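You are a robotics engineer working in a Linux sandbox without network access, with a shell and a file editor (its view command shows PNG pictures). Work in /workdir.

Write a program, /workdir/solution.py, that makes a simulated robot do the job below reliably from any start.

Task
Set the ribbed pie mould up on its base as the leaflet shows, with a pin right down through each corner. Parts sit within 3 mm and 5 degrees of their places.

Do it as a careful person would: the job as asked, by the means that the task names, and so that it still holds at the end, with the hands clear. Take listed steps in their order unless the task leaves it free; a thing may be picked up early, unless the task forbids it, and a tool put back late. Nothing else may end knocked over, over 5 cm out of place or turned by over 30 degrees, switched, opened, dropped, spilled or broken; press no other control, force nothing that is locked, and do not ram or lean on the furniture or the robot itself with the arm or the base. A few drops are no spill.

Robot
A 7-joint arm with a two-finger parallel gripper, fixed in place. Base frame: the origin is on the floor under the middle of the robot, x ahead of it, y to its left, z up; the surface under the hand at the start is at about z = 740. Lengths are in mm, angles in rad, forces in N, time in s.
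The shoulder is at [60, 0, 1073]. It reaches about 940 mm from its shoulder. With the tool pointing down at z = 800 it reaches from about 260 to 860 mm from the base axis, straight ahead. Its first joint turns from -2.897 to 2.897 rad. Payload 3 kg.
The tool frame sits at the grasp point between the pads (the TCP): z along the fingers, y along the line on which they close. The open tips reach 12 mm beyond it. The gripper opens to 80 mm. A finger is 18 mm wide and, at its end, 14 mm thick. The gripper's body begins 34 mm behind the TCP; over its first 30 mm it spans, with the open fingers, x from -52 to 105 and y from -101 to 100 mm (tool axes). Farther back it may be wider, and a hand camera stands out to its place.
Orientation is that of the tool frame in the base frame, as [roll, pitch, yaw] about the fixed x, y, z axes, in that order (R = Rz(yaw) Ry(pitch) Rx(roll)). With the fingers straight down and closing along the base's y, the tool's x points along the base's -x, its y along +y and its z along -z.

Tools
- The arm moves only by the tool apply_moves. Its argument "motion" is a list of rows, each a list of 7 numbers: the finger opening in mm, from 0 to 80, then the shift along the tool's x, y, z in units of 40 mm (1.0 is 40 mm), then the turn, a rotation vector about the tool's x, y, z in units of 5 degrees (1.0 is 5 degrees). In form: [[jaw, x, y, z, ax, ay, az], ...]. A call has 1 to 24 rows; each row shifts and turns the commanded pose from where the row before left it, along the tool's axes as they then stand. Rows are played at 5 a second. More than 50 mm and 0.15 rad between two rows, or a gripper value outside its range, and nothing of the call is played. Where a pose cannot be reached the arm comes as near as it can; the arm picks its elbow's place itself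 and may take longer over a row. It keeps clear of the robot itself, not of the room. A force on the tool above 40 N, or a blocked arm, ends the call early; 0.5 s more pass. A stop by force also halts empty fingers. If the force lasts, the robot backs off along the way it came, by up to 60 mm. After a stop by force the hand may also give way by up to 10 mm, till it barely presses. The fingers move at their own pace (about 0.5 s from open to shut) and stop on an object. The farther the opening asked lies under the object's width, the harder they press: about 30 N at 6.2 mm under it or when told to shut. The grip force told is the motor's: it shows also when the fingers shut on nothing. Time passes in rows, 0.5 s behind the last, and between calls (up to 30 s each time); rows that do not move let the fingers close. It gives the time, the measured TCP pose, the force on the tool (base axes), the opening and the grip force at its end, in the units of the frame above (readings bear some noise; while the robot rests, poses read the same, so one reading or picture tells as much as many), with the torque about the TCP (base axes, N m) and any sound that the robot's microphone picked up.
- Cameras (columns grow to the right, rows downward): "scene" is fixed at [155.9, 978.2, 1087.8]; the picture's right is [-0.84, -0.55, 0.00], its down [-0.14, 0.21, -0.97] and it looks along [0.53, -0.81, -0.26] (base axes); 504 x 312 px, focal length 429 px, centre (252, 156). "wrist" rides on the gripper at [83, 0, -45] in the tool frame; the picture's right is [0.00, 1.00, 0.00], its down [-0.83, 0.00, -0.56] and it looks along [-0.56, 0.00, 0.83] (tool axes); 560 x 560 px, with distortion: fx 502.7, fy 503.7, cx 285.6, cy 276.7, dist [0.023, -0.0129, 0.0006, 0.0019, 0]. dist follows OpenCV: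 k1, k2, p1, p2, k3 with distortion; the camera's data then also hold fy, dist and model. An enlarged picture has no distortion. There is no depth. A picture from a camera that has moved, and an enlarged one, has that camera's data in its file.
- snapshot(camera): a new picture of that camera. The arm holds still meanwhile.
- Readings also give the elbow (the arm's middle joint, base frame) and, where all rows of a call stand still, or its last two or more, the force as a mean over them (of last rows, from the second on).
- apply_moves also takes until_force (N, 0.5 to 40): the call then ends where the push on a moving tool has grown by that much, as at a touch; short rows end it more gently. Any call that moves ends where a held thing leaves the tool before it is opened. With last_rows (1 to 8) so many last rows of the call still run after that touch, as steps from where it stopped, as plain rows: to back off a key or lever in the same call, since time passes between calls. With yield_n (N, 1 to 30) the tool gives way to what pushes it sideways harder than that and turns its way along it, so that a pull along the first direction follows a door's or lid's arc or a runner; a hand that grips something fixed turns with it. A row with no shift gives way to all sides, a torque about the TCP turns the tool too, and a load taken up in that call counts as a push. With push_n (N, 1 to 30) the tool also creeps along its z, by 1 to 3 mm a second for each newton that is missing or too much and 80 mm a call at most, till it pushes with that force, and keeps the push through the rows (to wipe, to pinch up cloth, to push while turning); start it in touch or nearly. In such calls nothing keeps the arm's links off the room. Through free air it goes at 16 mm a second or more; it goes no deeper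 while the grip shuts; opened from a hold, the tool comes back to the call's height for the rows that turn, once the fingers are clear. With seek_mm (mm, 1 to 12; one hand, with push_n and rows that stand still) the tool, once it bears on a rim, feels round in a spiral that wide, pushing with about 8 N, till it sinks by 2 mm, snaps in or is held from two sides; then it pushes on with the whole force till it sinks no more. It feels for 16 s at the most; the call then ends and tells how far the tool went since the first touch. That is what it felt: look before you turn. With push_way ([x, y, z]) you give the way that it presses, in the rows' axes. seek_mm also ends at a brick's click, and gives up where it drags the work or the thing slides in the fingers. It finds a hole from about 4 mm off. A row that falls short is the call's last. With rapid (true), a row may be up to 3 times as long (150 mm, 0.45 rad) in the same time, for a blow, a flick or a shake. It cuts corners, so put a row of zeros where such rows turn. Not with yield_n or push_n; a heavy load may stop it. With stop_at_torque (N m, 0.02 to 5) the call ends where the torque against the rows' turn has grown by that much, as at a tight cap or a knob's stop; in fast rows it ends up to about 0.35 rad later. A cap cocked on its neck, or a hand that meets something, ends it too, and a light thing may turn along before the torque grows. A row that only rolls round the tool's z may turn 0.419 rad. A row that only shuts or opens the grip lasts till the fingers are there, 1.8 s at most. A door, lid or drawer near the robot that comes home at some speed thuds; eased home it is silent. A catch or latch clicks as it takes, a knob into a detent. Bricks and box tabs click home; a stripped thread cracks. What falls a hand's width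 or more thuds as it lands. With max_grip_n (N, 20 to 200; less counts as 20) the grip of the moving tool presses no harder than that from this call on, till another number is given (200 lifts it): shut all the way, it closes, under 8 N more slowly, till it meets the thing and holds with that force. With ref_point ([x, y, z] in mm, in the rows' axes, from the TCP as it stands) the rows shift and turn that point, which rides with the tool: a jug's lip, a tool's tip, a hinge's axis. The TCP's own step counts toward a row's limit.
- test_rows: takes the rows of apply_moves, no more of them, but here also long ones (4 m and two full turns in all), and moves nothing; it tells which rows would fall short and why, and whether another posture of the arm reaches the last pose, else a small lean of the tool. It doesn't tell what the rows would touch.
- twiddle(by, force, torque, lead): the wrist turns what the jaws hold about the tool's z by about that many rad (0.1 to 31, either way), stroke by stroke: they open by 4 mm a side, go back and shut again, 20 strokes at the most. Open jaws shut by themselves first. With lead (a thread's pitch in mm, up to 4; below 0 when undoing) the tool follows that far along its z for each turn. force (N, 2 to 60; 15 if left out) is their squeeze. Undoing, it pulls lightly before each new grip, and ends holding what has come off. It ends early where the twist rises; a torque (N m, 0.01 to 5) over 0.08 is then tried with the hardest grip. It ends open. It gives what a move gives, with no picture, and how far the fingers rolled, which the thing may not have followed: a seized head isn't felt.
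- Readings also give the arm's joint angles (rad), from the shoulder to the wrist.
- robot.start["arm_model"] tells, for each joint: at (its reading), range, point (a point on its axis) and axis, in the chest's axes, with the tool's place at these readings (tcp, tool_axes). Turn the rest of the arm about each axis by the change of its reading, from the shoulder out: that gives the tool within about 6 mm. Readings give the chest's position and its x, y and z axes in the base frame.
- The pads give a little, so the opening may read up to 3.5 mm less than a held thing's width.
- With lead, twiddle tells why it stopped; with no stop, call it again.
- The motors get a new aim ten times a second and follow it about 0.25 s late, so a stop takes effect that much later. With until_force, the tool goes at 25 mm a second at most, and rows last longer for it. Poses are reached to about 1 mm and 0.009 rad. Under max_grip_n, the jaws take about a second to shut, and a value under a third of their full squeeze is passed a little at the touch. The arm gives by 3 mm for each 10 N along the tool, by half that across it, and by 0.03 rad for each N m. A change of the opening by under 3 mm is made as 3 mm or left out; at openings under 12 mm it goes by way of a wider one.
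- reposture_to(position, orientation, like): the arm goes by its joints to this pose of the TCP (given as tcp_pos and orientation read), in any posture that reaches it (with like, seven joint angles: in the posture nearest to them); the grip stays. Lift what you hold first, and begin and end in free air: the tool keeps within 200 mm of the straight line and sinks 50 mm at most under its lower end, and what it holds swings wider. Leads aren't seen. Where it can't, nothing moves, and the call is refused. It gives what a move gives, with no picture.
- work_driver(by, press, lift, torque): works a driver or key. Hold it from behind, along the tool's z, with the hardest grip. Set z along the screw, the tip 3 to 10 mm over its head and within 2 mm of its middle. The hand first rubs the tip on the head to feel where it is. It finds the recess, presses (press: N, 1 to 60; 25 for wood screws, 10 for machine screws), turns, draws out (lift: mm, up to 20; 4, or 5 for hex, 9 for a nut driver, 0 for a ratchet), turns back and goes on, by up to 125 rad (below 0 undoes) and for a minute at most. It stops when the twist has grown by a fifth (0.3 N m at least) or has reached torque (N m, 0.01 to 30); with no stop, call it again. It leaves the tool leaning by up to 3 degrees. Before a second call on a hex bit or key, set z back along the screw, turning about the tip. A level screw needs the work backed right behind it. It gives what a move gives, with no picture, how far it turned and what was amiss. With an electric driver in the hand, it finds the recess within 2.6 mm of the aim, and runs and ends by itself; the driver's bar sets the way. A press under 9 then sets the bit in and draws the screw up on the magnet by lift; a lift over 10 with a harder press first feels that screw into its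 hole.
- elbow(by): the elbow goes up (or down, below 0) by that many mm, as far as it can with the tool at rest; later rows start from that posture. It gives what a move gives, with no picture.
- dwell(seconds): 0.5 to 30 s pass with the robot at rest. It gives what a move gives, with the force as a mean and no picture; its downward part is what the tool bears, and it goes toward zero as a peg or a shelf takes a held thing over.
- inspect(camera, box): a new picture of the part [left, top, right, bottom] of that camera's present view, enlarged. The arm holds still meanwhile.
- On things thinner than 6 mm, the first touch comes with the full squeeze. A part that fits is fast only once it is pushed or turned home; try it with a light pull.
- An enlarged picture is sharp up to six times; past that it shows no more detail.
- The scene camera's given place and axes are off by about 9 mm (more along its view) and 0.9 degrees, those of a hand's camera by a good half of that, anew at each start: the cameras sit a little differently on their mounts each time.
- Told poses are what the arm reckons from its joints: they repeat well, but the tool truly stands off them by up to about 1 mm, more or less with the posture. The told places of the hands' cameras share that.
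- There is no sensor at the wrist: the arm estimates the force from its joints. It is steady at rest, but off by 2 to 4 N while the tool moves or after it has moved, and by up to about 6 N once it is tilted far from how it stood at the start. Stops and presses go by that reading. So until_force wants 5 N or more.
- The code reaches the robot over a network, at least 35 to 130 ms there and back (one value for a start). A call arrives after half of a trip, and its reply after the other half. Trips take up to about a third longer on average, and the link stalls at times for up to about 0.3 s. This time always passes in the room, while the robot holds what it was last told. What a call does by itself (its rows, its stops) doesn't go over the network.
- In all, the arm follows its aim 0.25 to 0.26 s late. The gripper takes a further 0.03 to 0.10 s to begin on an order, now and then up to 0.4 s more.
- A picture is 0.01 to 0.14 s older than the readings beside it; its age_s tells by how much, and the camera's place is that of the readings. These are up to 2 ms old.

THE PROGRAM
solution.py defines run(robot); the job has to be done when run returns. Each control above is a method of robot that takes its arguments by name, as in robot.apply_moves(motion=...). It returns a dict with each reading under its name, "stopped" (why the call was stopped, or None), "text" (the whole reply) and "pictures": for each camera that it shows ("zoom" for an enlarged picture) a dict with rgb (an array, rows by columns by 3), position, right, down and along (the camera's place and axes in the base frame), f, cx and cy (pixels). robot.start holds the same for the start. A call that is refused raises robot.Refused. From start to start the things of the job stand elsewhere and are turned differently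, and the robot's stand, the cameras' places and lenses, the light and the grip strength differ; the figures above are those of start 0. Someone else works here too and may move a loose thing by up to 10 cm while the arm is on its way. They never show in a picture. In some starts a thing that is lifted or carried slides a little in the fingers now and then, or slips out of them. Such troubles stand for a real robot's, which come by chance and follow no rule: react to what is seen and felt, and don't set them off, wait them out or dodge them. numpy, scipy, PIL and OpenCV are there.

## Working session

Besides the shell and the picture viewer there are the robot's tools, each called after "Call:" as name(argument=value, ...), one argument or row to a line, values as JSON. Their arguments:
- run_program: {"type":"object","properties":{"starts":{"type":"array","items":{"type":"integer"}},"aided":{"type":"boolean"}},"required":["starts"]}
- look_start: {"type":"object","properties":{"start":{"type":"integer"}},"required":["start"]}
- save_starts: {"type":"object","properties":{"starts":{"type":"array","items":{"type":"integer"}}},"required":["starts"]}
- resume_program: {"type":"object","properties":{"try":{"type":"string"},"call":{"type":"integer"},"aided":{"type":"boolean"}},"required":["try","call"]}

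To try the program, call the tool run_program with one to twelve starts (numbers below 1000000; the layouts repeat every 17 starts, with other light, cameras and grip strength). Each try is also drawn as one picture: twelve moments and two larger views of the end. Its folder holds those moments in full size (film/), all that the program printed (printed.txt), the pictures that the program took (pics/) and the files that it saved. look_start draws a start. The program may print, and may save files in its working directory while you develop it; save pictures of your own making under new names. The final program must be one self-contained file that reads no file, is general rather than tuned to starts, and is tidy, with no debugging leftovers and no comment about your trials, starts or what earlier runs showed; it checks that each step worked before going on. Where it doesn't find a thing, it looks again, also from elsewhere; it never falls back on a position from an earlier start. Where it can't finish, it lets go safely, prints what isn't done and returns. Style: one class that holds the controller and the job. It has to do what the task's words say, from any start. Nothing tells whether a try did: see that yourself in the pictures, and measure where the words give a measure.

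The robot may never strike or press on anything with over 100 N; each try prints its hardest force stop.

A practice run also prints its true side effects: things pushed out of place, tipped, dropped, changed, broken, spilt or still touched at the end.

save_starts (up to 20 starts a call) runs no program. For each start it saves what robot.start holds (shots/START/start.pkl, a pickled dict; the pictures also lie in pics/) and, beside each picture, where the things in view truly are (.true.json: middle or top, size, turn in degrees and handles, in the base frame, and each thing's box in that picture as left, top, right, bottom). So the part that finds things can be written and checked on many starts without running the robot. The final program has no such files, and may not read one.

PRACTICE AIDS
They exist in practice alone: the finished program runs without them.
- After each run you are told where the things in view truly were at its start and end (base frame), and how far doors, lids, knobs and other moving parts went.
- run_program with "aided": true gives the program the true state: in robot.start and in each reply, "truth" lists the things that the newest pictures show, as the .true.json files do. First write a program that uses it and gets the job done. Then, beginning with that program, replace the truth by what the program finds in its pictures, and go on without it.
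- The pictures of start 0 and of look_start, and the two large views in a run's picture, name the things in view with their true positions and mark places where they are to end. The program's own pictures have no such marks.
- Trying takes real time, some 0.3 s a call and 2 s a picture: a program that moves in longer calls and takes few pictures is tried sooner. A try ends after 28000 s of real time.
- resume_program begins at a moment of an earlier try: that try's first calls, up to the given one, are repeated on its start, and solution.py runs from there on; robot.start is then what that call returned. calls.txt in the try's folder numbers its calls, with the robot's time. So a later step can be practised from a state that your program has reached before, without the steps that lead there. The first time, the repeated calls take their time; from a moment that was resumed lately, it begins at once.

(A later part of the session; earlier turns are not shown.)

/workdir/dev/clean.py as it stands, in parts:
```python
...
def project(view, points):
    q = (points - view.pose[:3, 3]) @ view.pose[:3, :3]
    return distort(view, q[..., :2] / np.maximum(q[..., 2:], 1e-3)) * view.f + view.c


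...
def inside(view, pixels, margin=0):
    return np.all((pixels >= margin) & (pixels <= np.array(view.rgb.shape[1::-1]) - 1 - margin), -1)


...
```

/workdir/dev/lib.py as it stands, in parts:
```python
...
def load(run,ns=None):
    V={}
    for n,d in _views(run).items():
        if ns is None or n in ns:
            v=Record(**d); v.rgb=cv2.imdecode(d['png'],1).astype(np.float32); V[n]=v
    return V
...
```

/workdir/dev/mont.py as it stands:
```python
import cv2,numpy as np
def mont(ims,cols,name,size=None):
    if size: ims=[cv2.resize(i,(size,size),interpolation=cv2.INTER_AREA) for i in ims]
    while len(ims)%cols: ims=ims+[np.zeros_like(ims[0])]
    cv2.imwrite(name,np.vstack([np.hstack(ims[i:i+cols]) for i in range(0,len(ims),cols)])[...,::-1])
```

```bash
cd /workdir && cat dev/p5_job.py
```

```text
# ---------------------------------------------------------------- the job

HALF_TURN = upright((0, 0, 0), np.pi)
GRASP_OPENING, RELEASE_OPENING = 24.0, 16.0


class MouldJob:
    """The controller and the job.  A step that goes wrong raises RuntimeError and is then tried again."""

    def __init__(self, robot):
        self.robot = robot
        self.note(robot.start)
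        self.jaw = 80.0
        self.mount = np.eye(4)
        self.camera = inv(self.tool) @ self.view(robot.start).pose
        self.base = self.leaflet = self.holder = self.held = self.warmth = None
        self.table = TABLE_Z
        self.loose = []
        # A slot's place is where its part belongs, its pose where that was seen (None while empty), on the base.
        self.slots = [Record(kind=kind, place=upright(at, yaw), pose=None) for kind, at, yaw in (
            [(END, (x, 0, GROOVE_FLOOR), np.pi / 2) for x in (-CORNER_X, CORNER_X)]
            + [(SIDE, (0, y, GROOVE_FLOOR), 0) for y in (-CORNER_Y, CORNER_Y)]
            + [(PIN, (x, y, GROOVE_FLOOR + PIN_LENGTH), 0) for x in (-CORNER_X, CORNER_X) for y in (-CORNER_Y, CORNER_Y)])]

    # ------------------------------------------------------------ moving

    def note(self, reply):
        self.tool = pose(reply["tcp_pos"], Rotation.from_euler("xyz", reply["orientation"]).as_rotvec())
        self.opening = reply["opening"]

    def play(self, poses, **options):
        """Takes the tool through these poses; tells whether something stopped it."""
        steps = [inv(a) @ b for a, b in zip([self.tool] + poses, poses)]
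        rows = [[self.jaw] + np.r_[step[:3, 3] / 40, turn_of(step) / (5 * DEG)].tolist() for step in steps]
        for first in range(0, len(rows), 24):
            reply = self.robot.apply_moves(motion=rows[first:first + 24], **options)
            self.note(reply)
            if self.held and self.opening < 1.0:
                name, self.held = self.held.kind.name, None
                raise RuntimeError(f"the {name} slipped out of the fingers")
            if reply["stopped"]:
                return True
        return False

    def glide(self, goal, step=25.0, **options):
        return self.play(straight(self.tool, goal, step), **options)

    def jaws(self, opening):
        self.jaw = opening
        self.play([self.tool] * 3)

    def travel(self, goal):
        """Goes to goal by the lowest path that keeps the hand and its load off everything known."""
        points = cloud(self.things())

        def room(T):
            free = gap(T, HAND_BOXES + finger_boxes(max(self.jaw, self.opening)), points)
            return min(free, gap(T @ self.held.pose, self.held.kind.boxes, points)) if self.held else free

        wanted = min(20, room(self.tool) - 2, room(goal) - 2)
        best, best_margin = None, -np.inf
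        for rise, pull in sorted(product((0, 40, 90, 160), (0, 60, 130, 220)), key=sum):
            poses = arched(self.tool, goal, rise, pull)
            margin = min(min(room(T) - wanted, spare_reach(T) - min(0, spare_reach(self.tool))) for T in poses)
            if margin > best_margin:
                best, best_margin = poses, margin
            if margin >= 0:
                break
        if self.play(best):
            raise RuntimeError("the hand was stopped on its way")
        if length(self.tool[:3, 3] - goal[:3, 3]) > 2.5:
            self.glide(goal)

    def settle(self, goal, points, tolerance=0.25, shake=2.0):
        """Corrects the pose until these points of the tool frame are where goal puts them.

        The joints stick, so each correction comes down from a little aside.
        """
        for _ in range(6):
            error = apply(self.tool, points) - apply(goal, points)
            if length(error * (1, 1, 0.4)).max() < tolerance:
                return
            self.play([shifted(goal, (shake, shake, 4)) @ upright((0, 0, 0), 0.01 * shake), shifted(goal, 3 * EZ), goal])

    # ------------------------------------------------------------ looking

    def view(self, reply):
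        return view_of(reply["pictures"]["wrist"], self.mount, self.tool, self.opening)

    def look(self):
        return self.view(self.robot.snapshot(camera="wrist"))

    def fitted(self):
        return [slot for slot in self.slots if slot.pose is not None]

    def things(self, but=None):
        """All that is known to stand on the table or the base."""
        on_base = [Record(kind=slot.kind, pose=self.base @ slot.pose) for slot in self.fitted() if slot is not but]
        return on_base + [thing for thing in self.loose + [self.holder, self.leaflet] if thing and thing is not but]

    def load(self):
        return [Record(kind=self.held.kind, pose=self.tool @ self.held.pose)] if self.held else []

    def aimed(self, point, distance, heading, pitch):
        """The tool pose from which the camera looks at the point."""
        T = hand((0, 0, 0), heading, pitch * DEG)
        return shifted(T, point - apply(T @ self.camera, distance * EZ))

    def look_at(self, point, distance, headings, pitches):
        """Takes a picture of the point from the first of these directions that is open."""
        points = cloud(self.things())
        poses = [self.aimed(point, distance + more, heading, pitch)
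                 for more in (0, 40, 90) for heading in headings for pitch in pitches]
        self.travel(min(poses, key=lambda T: strain(T, self.jaw, points, 30)))
        return self.look()

    def look_down_at(self, point):
        return self.look_at(point, 340, [azimuth(point)], (14, 7, 0, -7))

    def look_across(self, T, height, distance, pitches):
        """Takes a picture of an oblong thing from one of its long sides."""
        middle = T[:3, 3] + height * EZ
        headings = sorted((yaw_of(T) + turn for turn in (np.pi / 2, -np.pi / 2)),
                          key=lambda heading: abs(wrap(heading - azimuth(middle))))
        return self.look_at(middle, distance, headings, pitches)

    def sweep(self, middle, stagger=0.0):
        """Yields pictures from high up, on a near and a far arc about this azimuth."""
        near = [(turn, 400, 12) for turn in (52, 18, -18, -52)]
        far = [(turn, 650, 5) for turn in (-44, -22, 0, 22, 44)]
        for turn, radius, pitch in near + far:
            heading = middle + (turn + stagger) * DEG
            self.travel(hand(SHOULDER + radius * level(heading), heading, pitch * DEG))
            yield self.look()

    def find_base(self):
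        """Seeks the empty base until a picture shows all of it."""
        start = azimuth(self.tool[:3, 3])
        for view in chain([self.look()], *(self.sweep(start + turn * DEG) for turn in (-20, 40, -80))):
            for patch in base_patches(view)[:2]:
                for _ in range(3):
                    if not 250 < length((patch.pose[:3, 3] - SHOULDER)[:2]) < 950:
                        break
                    close = self.look_at(patch.pose[:3, 3], 410, [azimuth(patch.pose[:3, 3])], (8, 0))
                    self.base = whole_base(close, self.table)
                    if self.base is not None:
                        self.warmth = table_colour(close)[0]
                        return
                    patch = (base_patches(close) or [patch])[0]
        raise RuntimeError("the base was not found")

    def calibrate(self):
        """Finds how the camera sits on the hand, from pictures that show the base in different places."""
        for _ in range(3):
            self.find_base()
            middle, around = self.base[:3, 3], azimuth(self.base[:3, 3])
            views = []
            for turn, pitch, distance, aside in ((0, 0, 410, 90), (-70, 8, 390, 0), (0, 26, 350, -80),
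                                                 (0, 12, 380, 90), (70, 8, 390, -80), (130, 22, 380, 0)):
                heading = around + turn * DEG
                self.travel(self.aimed(middle + aside * level(heading + np.pi / 2), distance, heading, pitch))
                views.append(self.look())
            mount, base, error = fit_mount(views, self.base, self.mount)
            if error < 1.0:
                self.mount, self.base, self.table = mount, base, base[2, 3]
                self.camera = inv(views[0].tool) @ views[0].told @ mount
                return
        raise RuntimeError("the camera's pictures of the base don't agree")

    def note_walls(self, views):
        """Adds the standing walls in these pictures to the loose things, in place of those thought to be there."""
        screens = [thing for thing in (self.leaflet, self.holder) if thing]
        on_base = [self.base @ slot.pose for slot in self.fitted()]
        for kind in (END, SIDE):
            walls = [wall for wall in walls_in(views, kind, self.table, screens)
                     if all(length(wall.pose[:2, 3] - T[:2, 3]) > 25 for T in on_base)]
            known = [thing for thing in self.loose if thing.kind is kind
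                     and all(length(thing.pose[:3, 3] - wall.pose[:3, 3]) > 18 for wall in walls)]
            self.loose = [thing for thing in self.loose if thing.kind is not kind] + (walls + known)[:len(self.empty(kind))]

    def empty(self, kind):
        return [slot for slot in self.slots if slot.kind is kind and slot.pose is None]

    def survey(self):
        """Looks the table over for the leaflet, the pin holder and the walls that are still needed."""
        self.jaw = 80.0
        self.loose = [thing for thing in self.loose if thing.kind is PIN]
        for stagger in (0, 12, -30, 32):
            views = list(self.sweep(azimuth(self.base[:3, 3]), stagger))
            self.leaflet = leaflet_in(views, self.warmth) or self.leaflet
            self.note_holder(holder_in(views, self.warmth, self.table))
            self.note_walls(views)
            if self.holder and all(len(self.empty(kind)) == len(self.at_hand(kind)) for kind in (END, SIDE)):
                return

    def at_hand(self, kind):
        return [thing for thing in self.loose if thing.kind is kind]

    def note_holder(self, holder, view=None):
        """Takes the holder's new place over, with the pins that the view shows, or else with a pin in every hole."""
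        if holder:
            self.holder = holder
            pins = pins_in(view, holder) if view else [
                Record(kind=PIN, pose=holder.pose @ pose((x, 0, RING_Z))) for x in HOLDER_HOLES]
            self.loose = [thing for thing in self.loose if thing.kind is not PIN] + pins

    def track_base(self, view, reaches=(6, 3, 1.5, 0.8, 0.5)):
        """Measures the base with what stands on it; tells whether it is still about where it was."""
        others = [thing for thing in self.loose + [self.holder, self.leaflet] if thing] + self.load()
        found = fit([view], mould_outline(self.fitted()), self.base, (4, 4, 1, 0, 0, 0.03), reaches, others=others)
        if found.support > 0.4:
            self.base = found.pose
        return found.support > 0.4

    def refind_base(self):
        """Seeks the base from above, round where it was."""
        middle = self.base[:3, 3]
        for aside in (70, -70, 0):
            view = self.look_down_at(middle + aside * level(azimuth(middle) + np.pi / 2))
            old = self.base
            for patch in base_patches(view):
                yaw = yaw_of(old) + wrap(yaw_of(patch.pose) - yaw_of(old), np.pi)
                rough = upright((*patch.pose[:2, 3], self.table), yaw)
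                self.base = fit([view], base_outline, rough, (20, 20, 1, 0, 0, 0.2), (25, 12, 6, 3)).pose
                if self.track_base(view):
                    return
            self.base = old
        raise RuntimeError("the base is no longer where it was")

    # ------------------------------------------------------------ picking a part up

    def best_slot(self, kind, held, points):
        """The empty slot, and the way round, that is the easiest with a part held so: (strain, slot, turn)."""
        options = [(sum(strain(self.base @ shifted(slot.place, above * EZ) @ turn @ inv(held), RELEASE_OPENING, points)
                        for above in (0, 80)), slot, turn)
                   for slot in self.empty(kind) for turn in (np.eye(4), HALF_TURN)]
        return min(options, key=lambda option: option[0])

    def plan_grip(self, kind):
        """Chooses a loose part of this kind and a grip with which it can be both taken and put in."""
        best, least = None, np.inf
        clouds = [(part, cloud(self.things(but=part)), cloud([part])) for part in self.at_hand(kind)]
        for cost, grip, held in grips(kind):
            if cost >= least:
                break
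            if kind is not PIN:
                mouth = apply(inv(self.camera) @ held, (-kind.span, 0, kind.tube[1]))
                if mouth[2] < 30 or not -0.36 < mouth[1] / mouth[2] < 0.2:
                    continue
            for (part, points, own), turn in product(clouds, (np.eye(4), HALF_TURN)):
                T = part.pose @ turn @ grip
                total = cost + sum(strain(self.backed_off(T, held, by), GRASP_OPENING, points) for by in (0, 45, 90))
                if total < least and gap(T, HAND_BOXES, own) > 5:
                    total += self.best_slot(kind, held, points)[0]
                    if total < least:
                        best, least = Record(part=part, turn=turn, grip=grip, held=held), total
        if best is None:
            raise RuntimeError(f"no {kind.name} is within reach")
        return best

    @staticmethod
    def backed_off(T, held, by):
        """The tool pose T, moved up along the part that it holds."""
        return shifted(T, by * (T @ held)[:3, 2])

    def remeasure(self, part):
        """Measures a loose part from close by; tells whether it is still there."""
        view = self.look()
        if part.kind is PIN:
            found = fit([view], holder_outline, self.holder.pose, (3, 3, 1, 0, 0, 0.02), (5, 2.5, 1.2), orange)
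            change = found.pose @ inv(self.holder.pose)
            moved = [self.holder] + self.at_hand(PIN)
        else:
            found = fit([view], wall_outline(part.kind), part.pose, (2, 2, 1.5, 0, 0, 0.02), (3, 1.5, 0.8, 0.4),
                        others=self.things(but=part))
            change, moved = found.pose @ inv(part.pose), [part]
        if found.support > 0.35:
            for thing in moved:
                thing.pose = change @ thing.pose
        return found.support > 0.35

    def review(self, kind):
        """Looks at the parts of this kind once more, and over the whole table where they have gone."""
        self.jaw = 80.0
        for _ in range(2):
            if kind is PIN and self.holder:
                view = self.look_across(self.holder.pose, 60, 290, (0, -6, 6))
                holder = holder_in([view], self.warmth, self.table)
                self.note_holder(holder, view)
                self.note_walls([view])
                if holder and self.at_hand(PIN):
                    return
            elif self.at_hand(kind):
                part = self.plan_grip(kind).part
                view = self.look_down_at(part.pose[:3, 3] + 40 * EZ)
                self.note_holder(holder_in([view], self.warmth, self.table))
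                self.note_walls([view])
                if not any(thing is part for thing in self.loose):
                    return
            self.survey()
        raise RuntimeError(f"no standing {kind.name} was found")

    def pick(self, kind):
        self.review(kind)
        plan = self.plan_grip(kind)
        part = plan.part
        self.jaw = GRASP_OPENING
        self.travel(self.backed_off(part.pose @ plan.turn @ plan.grip, plan.held, 90))
        for height in (30, 0):
            if not self.remeasure(part) or self.glide(
                    self.backed_off(part.pose @ plan.turn @ plan.grip, plan.held, height), 12, until_force=10):
                raise RuntimeError(f"the {kind.name} is not where it was")
        if not self.remeasure(part):
            raise RuntimeError(f"the {kind.name} is not where it was")
        self.settle(part.pose @ plan.turn @ plan.grip, np.zeros((1, 3)), 0.6, 0)
        on_part = inv(part.pose @ plan.turn) @ self.tool
        held = plan.held @ pose((plan.grip - on_part)[:3, 3] * (1, 0, 1))
        self.jaws(0.0)
        if abs(self.opening - kind.thickness) > 1.8:
            raise RuntimeError(f"the fingers did not close on the {kind.name}")
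        self.held = Record(kind=kind, pose=held, origin=part.pose @ plan.turn)
        self.loose = [thing for thing in self.loose if thing is not part]
        self.glide(self.backed_off(self.tool, held, 35), 10)
        self.glide(self.backed_off(self.tool, held, 70 if kind is PIN else 50))

    # ------------------------------------------------------------ putting it in

    def measure(self):
        """Measures the held part and the mould in one picture."""
        view = self.look()
        kind, guess = self.held.kind, self.tool @ self.held.pose
        if kind is PIN:
            found = fit([view], shaft_outline, guess, (0.5, 1.5, 0.7, 0.02, 0.02, 0), (5, 2.5, 1.2, 0.6), orange)
        else:
            found = fit([view], wall_outline(kind), guess, (1.5, 1.5, 1, 0.01, 0.004, 0.015), (3, 1.5, 0.7, 0.4, 0.25))
        if found.support > 0.3:
            self.held.pose = inv(self.tool) @ found.pose
        return view if self.track_base(view) else None

    def hover(self, above, aside=0.0):
        """Brings the held part over a slot; gives the slot and the way round."""
        for _ in range(3):
            _, slot, turn = self.best_slot(self.held.kind, self.held.pose, cloud(self.things()))
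            self.travel(self.holding_at(slot.place @ turn, above, aside))
            if self.measure():
                return slot, turn
            self.refind_base()
        raise RuntimeError("the base can't be made out")

    def holding_at(self, place, above, aside=0.0):
        """The tool pose that has the held part above this place on the base, and aside of it, outward."""
        outward = unit(place[:3, 3] * (1, 1, 0))
        return self.base @ shifted(place, above * EZ + aside * outward) @ inv(self.held.pose)

    def height_over(self, place):
        return (inv(self.base) @ self.tool @ self.held.pose)[2, 3] - place[2, 3]

    def release(self):
        held, self.held = self.held.pose, None
        self.glide(self.backed_off(self.tool, held, 1.0))
        self.jaws(RELEASE_OPENING)
        self.glide(self.backed_off(self.tool, held, 30), 10)
        self.glide(self.backed_off(self.tool, held, 50))

    def put_wall(self):
        """Stands the held wall in the groove.  A side comes in from outside, between the tubes of the ends."""
        kind = self.held.kind
        aside = 14.0 if kind is SIDE else 0.0
        slot, turn = self.hover(80, aside)
        place = shifted(slot.place, 0.25 * unit(slot.place[:3, 3] * (1, 1, 0))) @ turn
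        if kind is SIDE:
            place[0, 3] = np.mean([apply(end.pose, (x, 0, 20))[0] for end in self.slots[:2] for x in (-END.span, END.span)
                                   if apply(end.pose, (x, 0, 0))[1] * place[1, 3] > 0])
        clear = BASE_TOP - GROOVE_FLOOR + 3
        for _ in range(4):
            self.glide(self.holding_at(place, clear + 4, aside), 12, until_force=10)
            if not self.measure():
                break
            feet = apply(self.held.pose, [(-kind.span, 0, 0), (kind.span, 0, 0)])
            self.settle(self.holding_at(place, clear, aside), feet)
            if aside:
                self.glide(self.holding_at(place, clear), 2, until_force=8)
                self.settle(self.holding_at(place, clear), feet, 0.4, 0)
            self.glide(shifted(self.tool, -(self.height_over(place) + 5) * EZ), 1, until_force=6)
            if self.height_over(place) < 1.5:
                slot.pose = place
                self.release()
                return slot
            self.glide(self.holding_at(place, clear + 2), 4)
        raise RuntimeError(f"the {kind.name} did not go into the groove")

    def put_pin(self):
        """Pushes the held pin down through a corner."""
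        slot, turn = self.hover(WALL_TOP + 40)
        place = slot.place @ turn
        for _ in range(4):
            self.glide(self.holding_at(place, WALL_TOP + 13), 12)
            view = self.measure()
            if not view:
                break
            corner = self.base @ pose((*place[:2, 3], GROOVE_FLOOR + WALL_TOP))
            mouth = fit([view], mouth_outline, corner, (1.5, 1.5, 0.3, 0, 0, 0), (2.5, 1.2, 0.6, 0.3), others=self.load())
            if mouth.support > 0.35:
                place[:2, 3] = apply(inv(self.base), mouth.pose[:3, 3])[:2]
            self.settle(self.holding_at(place, WALL_TOP + 5), apply(self.held.pose, [(0, 0, -PIN_LENGTH)]), 0.4)
            if not self.glide(shifted(self.tool, -(self.height_over(place) - 5) * EZ), 3, until_force=10):
                self.glide(shifted(self.tool, -(self.height_over(place) + 5) * EZ), 1, until_force=7)
            if self.height_over(place) < 2:
                slot.pose = place
                self.release()
                return slot
            self.glide(shifted(self.tool, (WALL_TOP + 8 - self.height_over(place)) * EZ), 8)
        raise RuntimeError("the pin did not go down through the corner")

    def check(self, slot):
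        """Looks whether the part just put in sits in its place."""
        self.jaw = 80.0
        view = self.look_across(self.base, 30, 290, (0, 8) if slot.kind is PIN else (14, 6, 0))
        place, slot.pose = slot.pose, None
        self.track_base(view)
        if slot.kind is PIN:
            found = fit([view], ring_outline, self.base @ place, (2, 0.5, 3, 0, 0, 0.1), (5, 2.5, 1.2, 0.6), orange)
        else:
            found = fit([view], wall_outline(slot.kind, BASE_TOP), self.base @ place, (1.5, 1.5, 2, 0.005, 0.02, 0.02),
                        (3, 1.5, 0.8, 0.4), others=self.things())
        slot.pose = inv(self.base) @ found.pose

    def run(self):
        self.calibrate()
        self.survey()
        setbacks = 0
        for kind in (END, SIDE, PIN):
            while self.empty(kind) and setbacks < 4:
                try:
                    self.pick(kind)
                    self.check(self.put_pin() if kind is PIN else self.put_wall())
                except RuntimeError as trouble:
                    print(trouble)
                    setbacks += 1
                    if self.held:
                        return
                    self.jaws(GRASP_OPENING)
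                    self.glide(shifted(self.tool, max(0, self.table + 140 - self.tool[2, 3]) * EZ))


def run(robot):
    MouldJob(robot).run()
```

```bash
cd /workdir && cat dev/p9_dev.py dev/lib.py dev/mf.py dev/fing.py
```

```text
# ---- development trace
import os, pickle, time, traceback, sys
_fit = fit
_state = Record(job=None, n=0, seen={})
def _r(x, k=2): return np.round(np.asarray(x, float), k).tolist()
def _say(*a):
    with open('trace.txt', 'a') as f: print(*a, file=f)
def fit(views, outline, guess, spread, reaches, paint=tone, others=()):
    f = _fit(views, outline, guess, spread, reaches, paint, others)
    who = sys._getframe(1).f_code.co_name
    if who not in ('walls_in', 'fit_mount', 'holder_in', '<listcomp>'):
        D = inv(guess) @ f.pose; v = views[0]
        _say(f'   fit {who} v{getattr(v, "n", "?")} {outline.__qualname__.split(".")[0]} sup {f.support:.2f} n {len(f.hits)} d', _r(D[:3, 3]), _r(turn_of(D) / DEG), 'doubt', _r(f.doubt[:3]))
        if hasattr(v, 'n'):
            if not hasattr(v, 'drawn'): v.drawn = v.rgb.astype(np.uint8).copy()
            for p, h in zip(project(v, apply(f.pose, f.points)), f.hits):
                if np.abs(p).max() < 2000: cv2.circle(v.drawn, tuple(np.int32(p * 16)), 14, (0, 255, 0) if h > 0.4 else (255, 0, 255), -1, cv2.LINE_AA, 4)
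            cv2.imwrite(f'fit_{v.n:03d}.jpg', v.drawn[..., ::-1])
    return f
class _Proxy:
    def __init__(s, robot): s.r = robot; s.start = robot.start; s.Refused = robot.Refused; s.calls = 0
    def __getattr__(s, name):
        def call(**k):
            d = getattr(s.r, name)(**k); s.calls += 1
            if name == 'apply_moves':
                fr = sys._getframe(1); names = []
                while fr and len(names) < 6:
                    if fr.f_code.co_name not in ('play', 'call', 'wrapped'): names.append(fr.f_code.co_name)
                    fr = fr.f_back
                _say(f'  #{s.calls} t{d["time_s"]} {"<".join(names[:2])} rows {len(k["motion"])}', d['tcp_pos'], 'F', d['ft_force'], 'op', d['opening'], ('STOP ' + str(d['stopped'])) if d['stopped'] else '',
                     ' | '.join(l for l in d['text'].splitlines() if any(w in l.lower() for w in ('sound', 'heard', 'short', 'thud', 'click'))))
            elif d.get('truth'):
                _state.truth = d['truth']
                for x in d['truth']:
                    old = _state.seen.setdefault(x['name'], [])
                    if all(length(np.array(x['centre']) - o) > 4 for o in old):
                        old.append(np.array(x['centre']))
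                        if x['centre'][2] < 800 and (s.calls > 45 or len(old) > {'brass ring pin': 4, 'mould end': 2, 'mould side': 2}.get(x['name'], 1)): _say('  TRUTH', x['name'], x['centre'], x['yaw'], x['tilt'])
            return d
        return call
def _wrap(name):
    orig = getattr(MouldJob, name)
    def wrapped(self, *a, **k):
        _say(f'> {name}', *[getattr(x, 'name', getattr(getattr(x, 'kind', None), 'name', '')) for x in a])
        try: r = orig(self, *a, **k)
        except RuntimeError as e: _say(f'! {name}: {e}'); raise
        if name == 'calibrate': _say('  mount', _r(self.mount[:3, 3]), _r(turn_of(self.mount) / DEG), 'base', _r(self.base[:3, 3]), _r(yaw_of(self.base) / DEG))
        if name in ('survey', 'review'): _say('  loose', [(t.kind.name, _r(t.pose[:3, 3], 0)) for t in self.loose], 'leaflet', self.leaflet is not None)
        if name == 'plan_grip': _say('  grip', _r(r.part.pose[:3, 3], 0), _r(r.grip[:3, 3]), 'lean', _r(lean_and_heading(r.grip)[0] / DEG, 0), 'reach', _r(spare_reach(r.part.pose @ r.turn @ r.grip)))
        if name == 'check':
            s = a[0]
            if s.pose is not None: _say('  seat', _r((s.pose - s.place)[:3, 3]), _r(wrap(yaw_of(s.pose) - yaw_of(s.place), np.pi) / DEG), 'tilt', _r(s.pose[:2, 2] / DEG))
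        return r
    setattr(MouldJob, name, wrapped)
for _n in ('calibrate', 'survey', 'review', 'plan_grip', 'pick', 'put_wall', 'put_pin', 'check', 'release', 'refind_base'): _wrap(_n)
_look, _settle, _height = MouldJob.look, MouldJob.settle, MouldJob.height_over
def look(self):
    v = _look(self); _state.n += 1; v.n = _state.n
    with open('views.pkl', 'ab') as f:
        pickle.dump(dict(n=v.n, call=self.robot.calls, told=v.told, pose=v.pose, tool=v.tool, opening=v.opening, f=v.f, c=v.c, dist=v.dist, png=cv2.imencode('.png', v.rgb.astype(np.uint8))[1],
                         base=self.base, held=self.held and (self.held.kind.name, self.held.pose), slots=[s.pose for s in self.slots], truth=getattr(_state, 'truth', None),
                         things=[(t.kind.name, t.pose) for t in self.loose + [self.holder, self.leaflet] if t]), f)
    _say(f'  look v{v.n} #{self.robot.calls}'); return v
def settle(self, goal, points, *a):
    _settle(self, goal, points, *a); _say('   settled', _r(apply(self.tool, points) - apply(goal, points)))
def height_over(self, place):
    h = _height(self, place); _say('   height', _r(h), 'xy', _r((inv(self.base) @ self.tool @ self.held.pose - place)[:2, 3])); return h
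MouldJob.look, MouldJob.settle, MouldJob.height_over = look, settle, height_over
def run(robot):
    t0 = time.process_time()
    try: MouldJob(_Proxy(robot)).run()
    except Exception as e: _say(traceback.format_exc()); print('EXC', repr(e))
    tr = getattr(_state, 'truth', None) or []
    b = [x for x in tr if x['name'] == 'mould base']
    if b:
        B = upright(np.array(b[0]['centre']) - (0, 0, 4), b[0]['yaw'] * DEG); out = []
        for name, want, yaw in (('mould end', (90, 0, 34), 90), ('mould side', (0, 36, 34), 0), ('brass ring pin', (90, 36, 47), 0)):
            for x in tr:
                if x['name'] == name: out.append((length(np.abs(apply(inv(B), x['centre'])) - want), abs(wrap(x['yaw'] - b[0]['yaw'] - yaw, 180)), x['tilt']))
        good = sum(e < 2.5 and a < 4 and t < 4 for e, a, t in out)
        msg = f'SCORE {good}/8 worst {_r(np.max(out, 0), 1) if out else None}'; _say(msg); print(msg)
    _say('cpu', round(time.process_time() - t0))
import sys,time,pickle,glob,re;sys.path.insert(0,'/workdir/dev')
for _f in ('p1_geom','p2_fit','p3_find','p4_plan'): exec(open(f'/workdir/dev/{_f}.py').read())
from mont import mont
from mf import views as _views
KINDS={k.name:k for k in (END,SIDE,PIN,HOLDER,LEAFLET)}
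def load(run,ns=None):
    V={}
    for n,d in _views(run).items():
        if ns is None or n in ns:
            v=Record(**d); v.rgb=cv2.imdecode(d['png'],1).astype(np.float32); V[n]=v
    return V
def draw(v,outline,T,im=None,col=(255,0,255)):
    im=v.rgb.astype(np.uint8).copy() if im is None else im
    for p in project(v,apply(T,outline(apply(inv(T),v.pose[:3,3]))[:,0])):
        if np.abs(p).max()<2000: cv2.circle(im,tuple(np.int32(p*16)),12,col,-1,cv2.LINE_AA,4)
    return im
def rr(x,k=2): return np.round(np.asarray(x,float),k).tolist()
import sys;sys.path.insert(0,'/workdir/dev')
from mont import *
import pickle,os
def views(run):
    out={}
    with open(f'/workdir/runs/{run}/views.pkl','rb') as f:
        while True:
            try: d=pickle.load(f)
            except EOFError: return out
            out[d['n']]=d
if __name__=='__main__':
    ims=[]
    for a in sys.argv[2:]:
        run,ns=a.split(':'); V=None
        for n in ns.split(','):
            f=f'/workdir/runs/{run}/fit_{int(n):03d}.jpg'
            if os.path.exists(f): ims.append(cv2.imread(f)[...,::-1])
            else: V=V or views(run); ims.append(cv2.imdecode(V[int(n)]['png'],1))
    mont(ims,int(sys.argv[1]),'/workdir/pics/a.png',560 if len(ims)<=3 else 480 if len(ims)<=6 else 400)
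from lib import *
G=np.array([9.,10.,7.5,10.5,0.0])   # face x, seam y, tip x, tip z, seam slope
def finger_outline(opening,G):
    y=opening/2
    return lambda eye: np.concatenate([e for s in(-1,1) for e in (line((G[0],s*(y+G[1]-5*G[4]),-5),(G[0],s*(y+G[1]+5*G[4]),5),10,s*EY),line((G[2],s*(y+1.5),G[3]),(G[2],s*(y+8.5),G[3]),8,EZ))])
runs=[]
for s in range(1,9):
    V=load(f'011_start{s}',range(3,26)); mount=inv(V[12].told)@V[12].pose; base=V[12].base
    B=[];F=[]
    C=np.mean([inv(v.tool)@v.told for v in V.values()],0); print(rr(C[:3,3]),rr(C[:3,2],4),rr(np.std([(inv(v.tool)@v.told)[:3,3] for v in V.values()],0)))
    for v in V.values(): v.tool=v.told@inv(C)
    for n,v in V.items():
        v.pose=v.told@mount
        if n<18 and inside(v,project(v,base[:3,3]),-20):
            own=fit([v],base_outline,base,(5,5,5,0,0,.05),(5,2)); e=find_edges(v,base_outline,own.pose,1.5)
            if e and own.support>.6: B.append(e)
        if v.opening>20 and (n>17 or n%3==0):
            o=finger_outline(v.opening,G); own=fit([v],o,v.tool,(4,4,4,0,0,0),(4,2.5,1.2),others=None); e=find_edges(v,o,own.pose,1.0,tone,None)
            if e and e.weight.mean()>.8:
                P=o(0)[:,0]; e.idx=length(e.points[:,None]-P).argmin(1); F.append(e)
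    runs.append((mount,base,B,F)); print(end='')
def unpack(x,k): y=x[5+10*k:][:10]; m,b=runs[k][:2]; return m@pose(y[:3],y[3:6]),shifted(b,y[6:9])@upright((0,0,0),y[9])
def res(x,parts=False):
    g=G+x[:5]*(1,1,0,1,0); out=[];fo=[]
    for k,(m,b,B,F) in enumerate(runs):
        m,b=unpack(x,k)
        for e in B+F: e.view.pose=e.view.told@m
        out+=[misfit(e,b)*e.weight*.3 for e in B]
        for e in F:
            e.points=finger_outline(e.view.opening,g)(0)[e.idx,0]; fo.append(misfit(e,e.view.tool)*e.weight)
        out.append([(b[2,3]-740)/.4])
    out.append(x[[2,4]])
    return (out,fo) if parts else np.concatenate(out+fo)
r=least_squares(res,np.zeros(5+10*len(runs)),loss='soft_l1',f_scale=.4,x_scale='jac',max_nfev=25)
print(G+r.x[:5]); o,fo=res(r.x,True); print(np.percentile(np.abs(np.concatenate(fo)),[50,75,90]))
for k in range(len(runs)):
    m,b=unpack(r.x,k); print(rr(m[:3,3],1),rr(turn_of(m)/DEG),'was',rr(runs[k][0][:3,3],1),rr(turn_of(runs[k][0])/DEG),rr(b[:3,3],1),rr(yaw_of(b)/DEG),rr(np.percentile(np.abs(np.concatenate([misfit(e,b) for e in runs[k][2]])),75)))
mont([cv2.resize(draw(e.view,finger_outline(e.view.opening,G+r.x[:5]),e.view.tool)[380:],None,fx=2,fy=2) for e in (runs[5][3][0],runs[5][3][-1],runs[0][3][-1])],1,'/workdir/pics/a.png')
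```

View /workdir/start0/pics/000_scene.png

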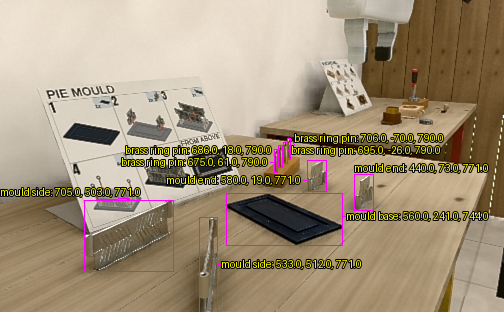

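```bash
cd /workdir && ls runs runs/011_start4 | head -60; cat runs/011_start4/printed.txt; grep -n "TRUTH\|^!\|STOP\|grip" runs/011_start4/trace.txt | tail -30; python - <<'E'
import pickle
d=pickle.load(open('/workdir/shots/'+__import__('os').listdir('/workdir/shots')[0]+'/start.pkl','rb'))
print(d.keys()); print(d['arm_model'])
E
```

```text
runs:
002_start0
003_start0
004_start0
005_start0
007_start0
008_start119
008_start120
008_start121
008_start122
008_start123
008_start124
008_start125
008_start126
008_start127
009_start128
009_start129
009_start130
009_start131
009_start132
009_start133
009_start134
009_start135
010_start0
011_start1
011_start2
011_start3
011_start4
011_start5
011_start6
011_start7
011_start8

runs/011_start4:
calls.txt
film
film.png
fit_002.jpg
fit_019.jpg
fit_020.jpg
fit_021.jpg
fit_022.jpg
fit_023.jpg
fit_024.jpg
fit_026.jpg
fit_027.jpg
fit_028.jpg
fit_029.jpg
fit_030.jpg
fit_031.jpg
fit_033.jpg
fit_034.jpg
fit_035.jpg
fit_036.jpg
fit_037.jpg
fit_038.jpg
fit_040.jpg
fit_041.jpg
fit_042.jpg
pics
the side slipped out of the fingers
no standing side was found
no standing side was found
no standing side was found
SCORE 3/8 worst [253.1, 76.0, 90.0]
88:  TRUTH mould end [495.0, 265.0, 774.0] -83.0 0
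95:> plan_grip end
96:  grip [589.0, 56.0, 738.0] [0.0, 0.0, 50.0] lean [15.0, -0.0, 0.0] reach 40.44
100:> plan_grip end
101:  grip [589.0, 57.0, 738.0] [0.0, 0.0, 50.0] lean [-15.0, -0.0, 0.0] reach 172.61
124:  TRUTH mould end [675.0, 286.0, 785.0] -84.0 0
136:  #86 t122.2 glide<put_wall rows 13 [674.5, 283.7, 792.0] F [0.2, -2.4, 1.2] op 3.5 STOP stopped in row 11: the force on the tool changed by as much as was asked; the commanded pose now lies on the row's line, as far along as the tool got 
145:  TRUTH mould end [674.0, 286.0, 774.0] -84.0 0
152:> plan_grip side
153:  grip [549.0, 517.0, 738.0] [-30.0, 0.0, 50.0] lean [0.0, -0.0, 0.0] reach 93.5
157:> plan_grip side
158:  grip [548.0, 517.0, 738.0] [-30.0, 0.0, 50.0] lean [0.0, -0.0, 0.0] reach 94.69
179:  TRUTH mould side [591.0, 226.0, 786.0] -174.0 0
198:  #121 t172.0 glide<put_wall rows 14 [557.1, 235.3, 791.8] F [-0.3, -0.3, 0.2] op 3.5 STOP stopped in row 10: the force on the tool changed by as much as was asked; the commanded pose now lies on the row's line, as far along as the tool got 
207:  TRUTH mould side [589.0, 240.0, 774.0] -173.0 0
214:> plan_grip side
215:  grip [709.0, 550.0, 738.0] [-30.0, 0.0, 50.0] lean [-26.0, -0.0, 0.0] reach 25.67
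219:> plan_grip side
220:  grip [708.0, 551.0, 738.0] [-30.0, 0.0, 50.0] lean [-26.0, -0.0, 0.0] reach 26.09
235:  #140 t200.1 glide<pick rows 2 [688.5, 506.7, 864.1] F [2.7, -1.3, -2.1] op 0.0 STOP stopped in row 2: the held thing left the tool; the commanded pose is now the measured one 
236:! pick: the side slipped out of the fingers
243:  TRUTH mould side [686.0, 540.0, 746.0] -63.0 90
324:> plan_grip side
325:  grip [616.0, 497.0, 738.0] [-30.0, 0.0, 50.0] lean [0.0, -0.0, 0.0] reach 62.08
416:! review: no standing side was found
417:! pick: no standing side was found
596:! review: no standing side was found
597:! pick: no standing side was found
776:! review: no standing side was found
777:! pick: no standing side was found
dict_keys(['stopped', 'text', 'time_s', 'tcp_pos', 'orientation', 'ft_force', 'moment', 'opening', 'grip_force', 'joint angles', 'elbow', 'chest position', 'chest axes', 'pictures', 'arm_model'])
{'at': [1.16169, -0.55432, 0.00244, 2.6515, -0.0007, 1.04371, 1.16309], 'range': [[-2.86234, 2.86234], [-1.72788, 1.72788], [-2.86234, 2.86234], [0.10472, 3.03687], [-2.86234, 2.86234], [-0.57596, 3.12414], [-3.64774, 2.07694]], 'point': [[60.0, 0.0, 0.0], [60.0, 0.0, 0.0], [-6.2, -152.6, 268.7], [21.6, -88.2, 312.1], [169.5, 254.7, 190.5], [169.5, 254.7, 190.5], [204.5, 335.6, 83.6]], 'axis': [[0.0, 0.0, 1.0], [-0.9175, 0.3977, 0.0], [-0.2093, -0.4829, 0.8503], [-0.9184, 0.3958, -0.0013], [0.3428, 0.7938, -0.5024], [-0.9185, 0.3954, -0.002], [0.0021, -0.0001, -1.0]], 'slides': [False, False, False, False, False, False, False], 'tcp': [204.7, 335.6, -16.4], 'tool_axes': [[-1.0, -0.0013, -0.0021], [-0.0013, 1.0, -0.0001], [0.0021, -0.0001, -1.0]]}
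```

```bash
cd /workdir && sed -n 236,275p runs/011_start4/trace.txt | cut -c1-150 | grep "look\|>" | head -20; python dev/mf.py 3 011_start4:43,47,52
```

```text
> pick side
> review side
> survey
  look v43 #144
  look v44 #146
  look v45 #148
  look v46 #150
  look v47 #152
  look v48 #154
  look v49 #156
  look v50 #158
  look v51 #160
  look v52 #162
  look v53 #164
  look v54 #166
  look v55 #168
  look v56 #170
  look v57 #172
  look v58 #174
```

View /workdir/pics/a.png

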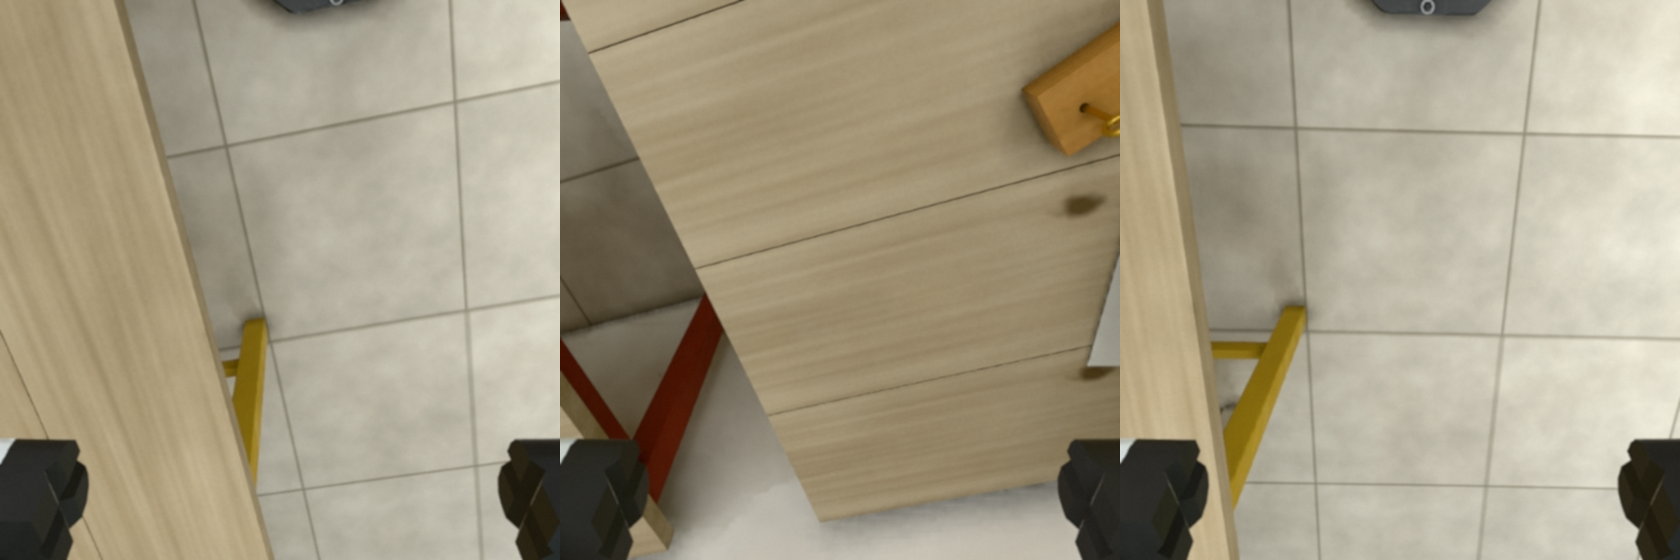

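```bash
cd /workdir/dev && python - <<'E'
from lib import *
V=load('011_start4',range(43,100))
ns=[n for n,v in V.items() if inside(v,project(v,np.array([686,540,746.])),100)]
print(ns)
mont([V[n].rgb.astype(np.uint8) for n in ns[:3]],3,'/workdir/pics/a.png',560)
E
```

```text
[50, 58, 69, 75, 76, 77, 87, 88, 95, 96, 97]
```

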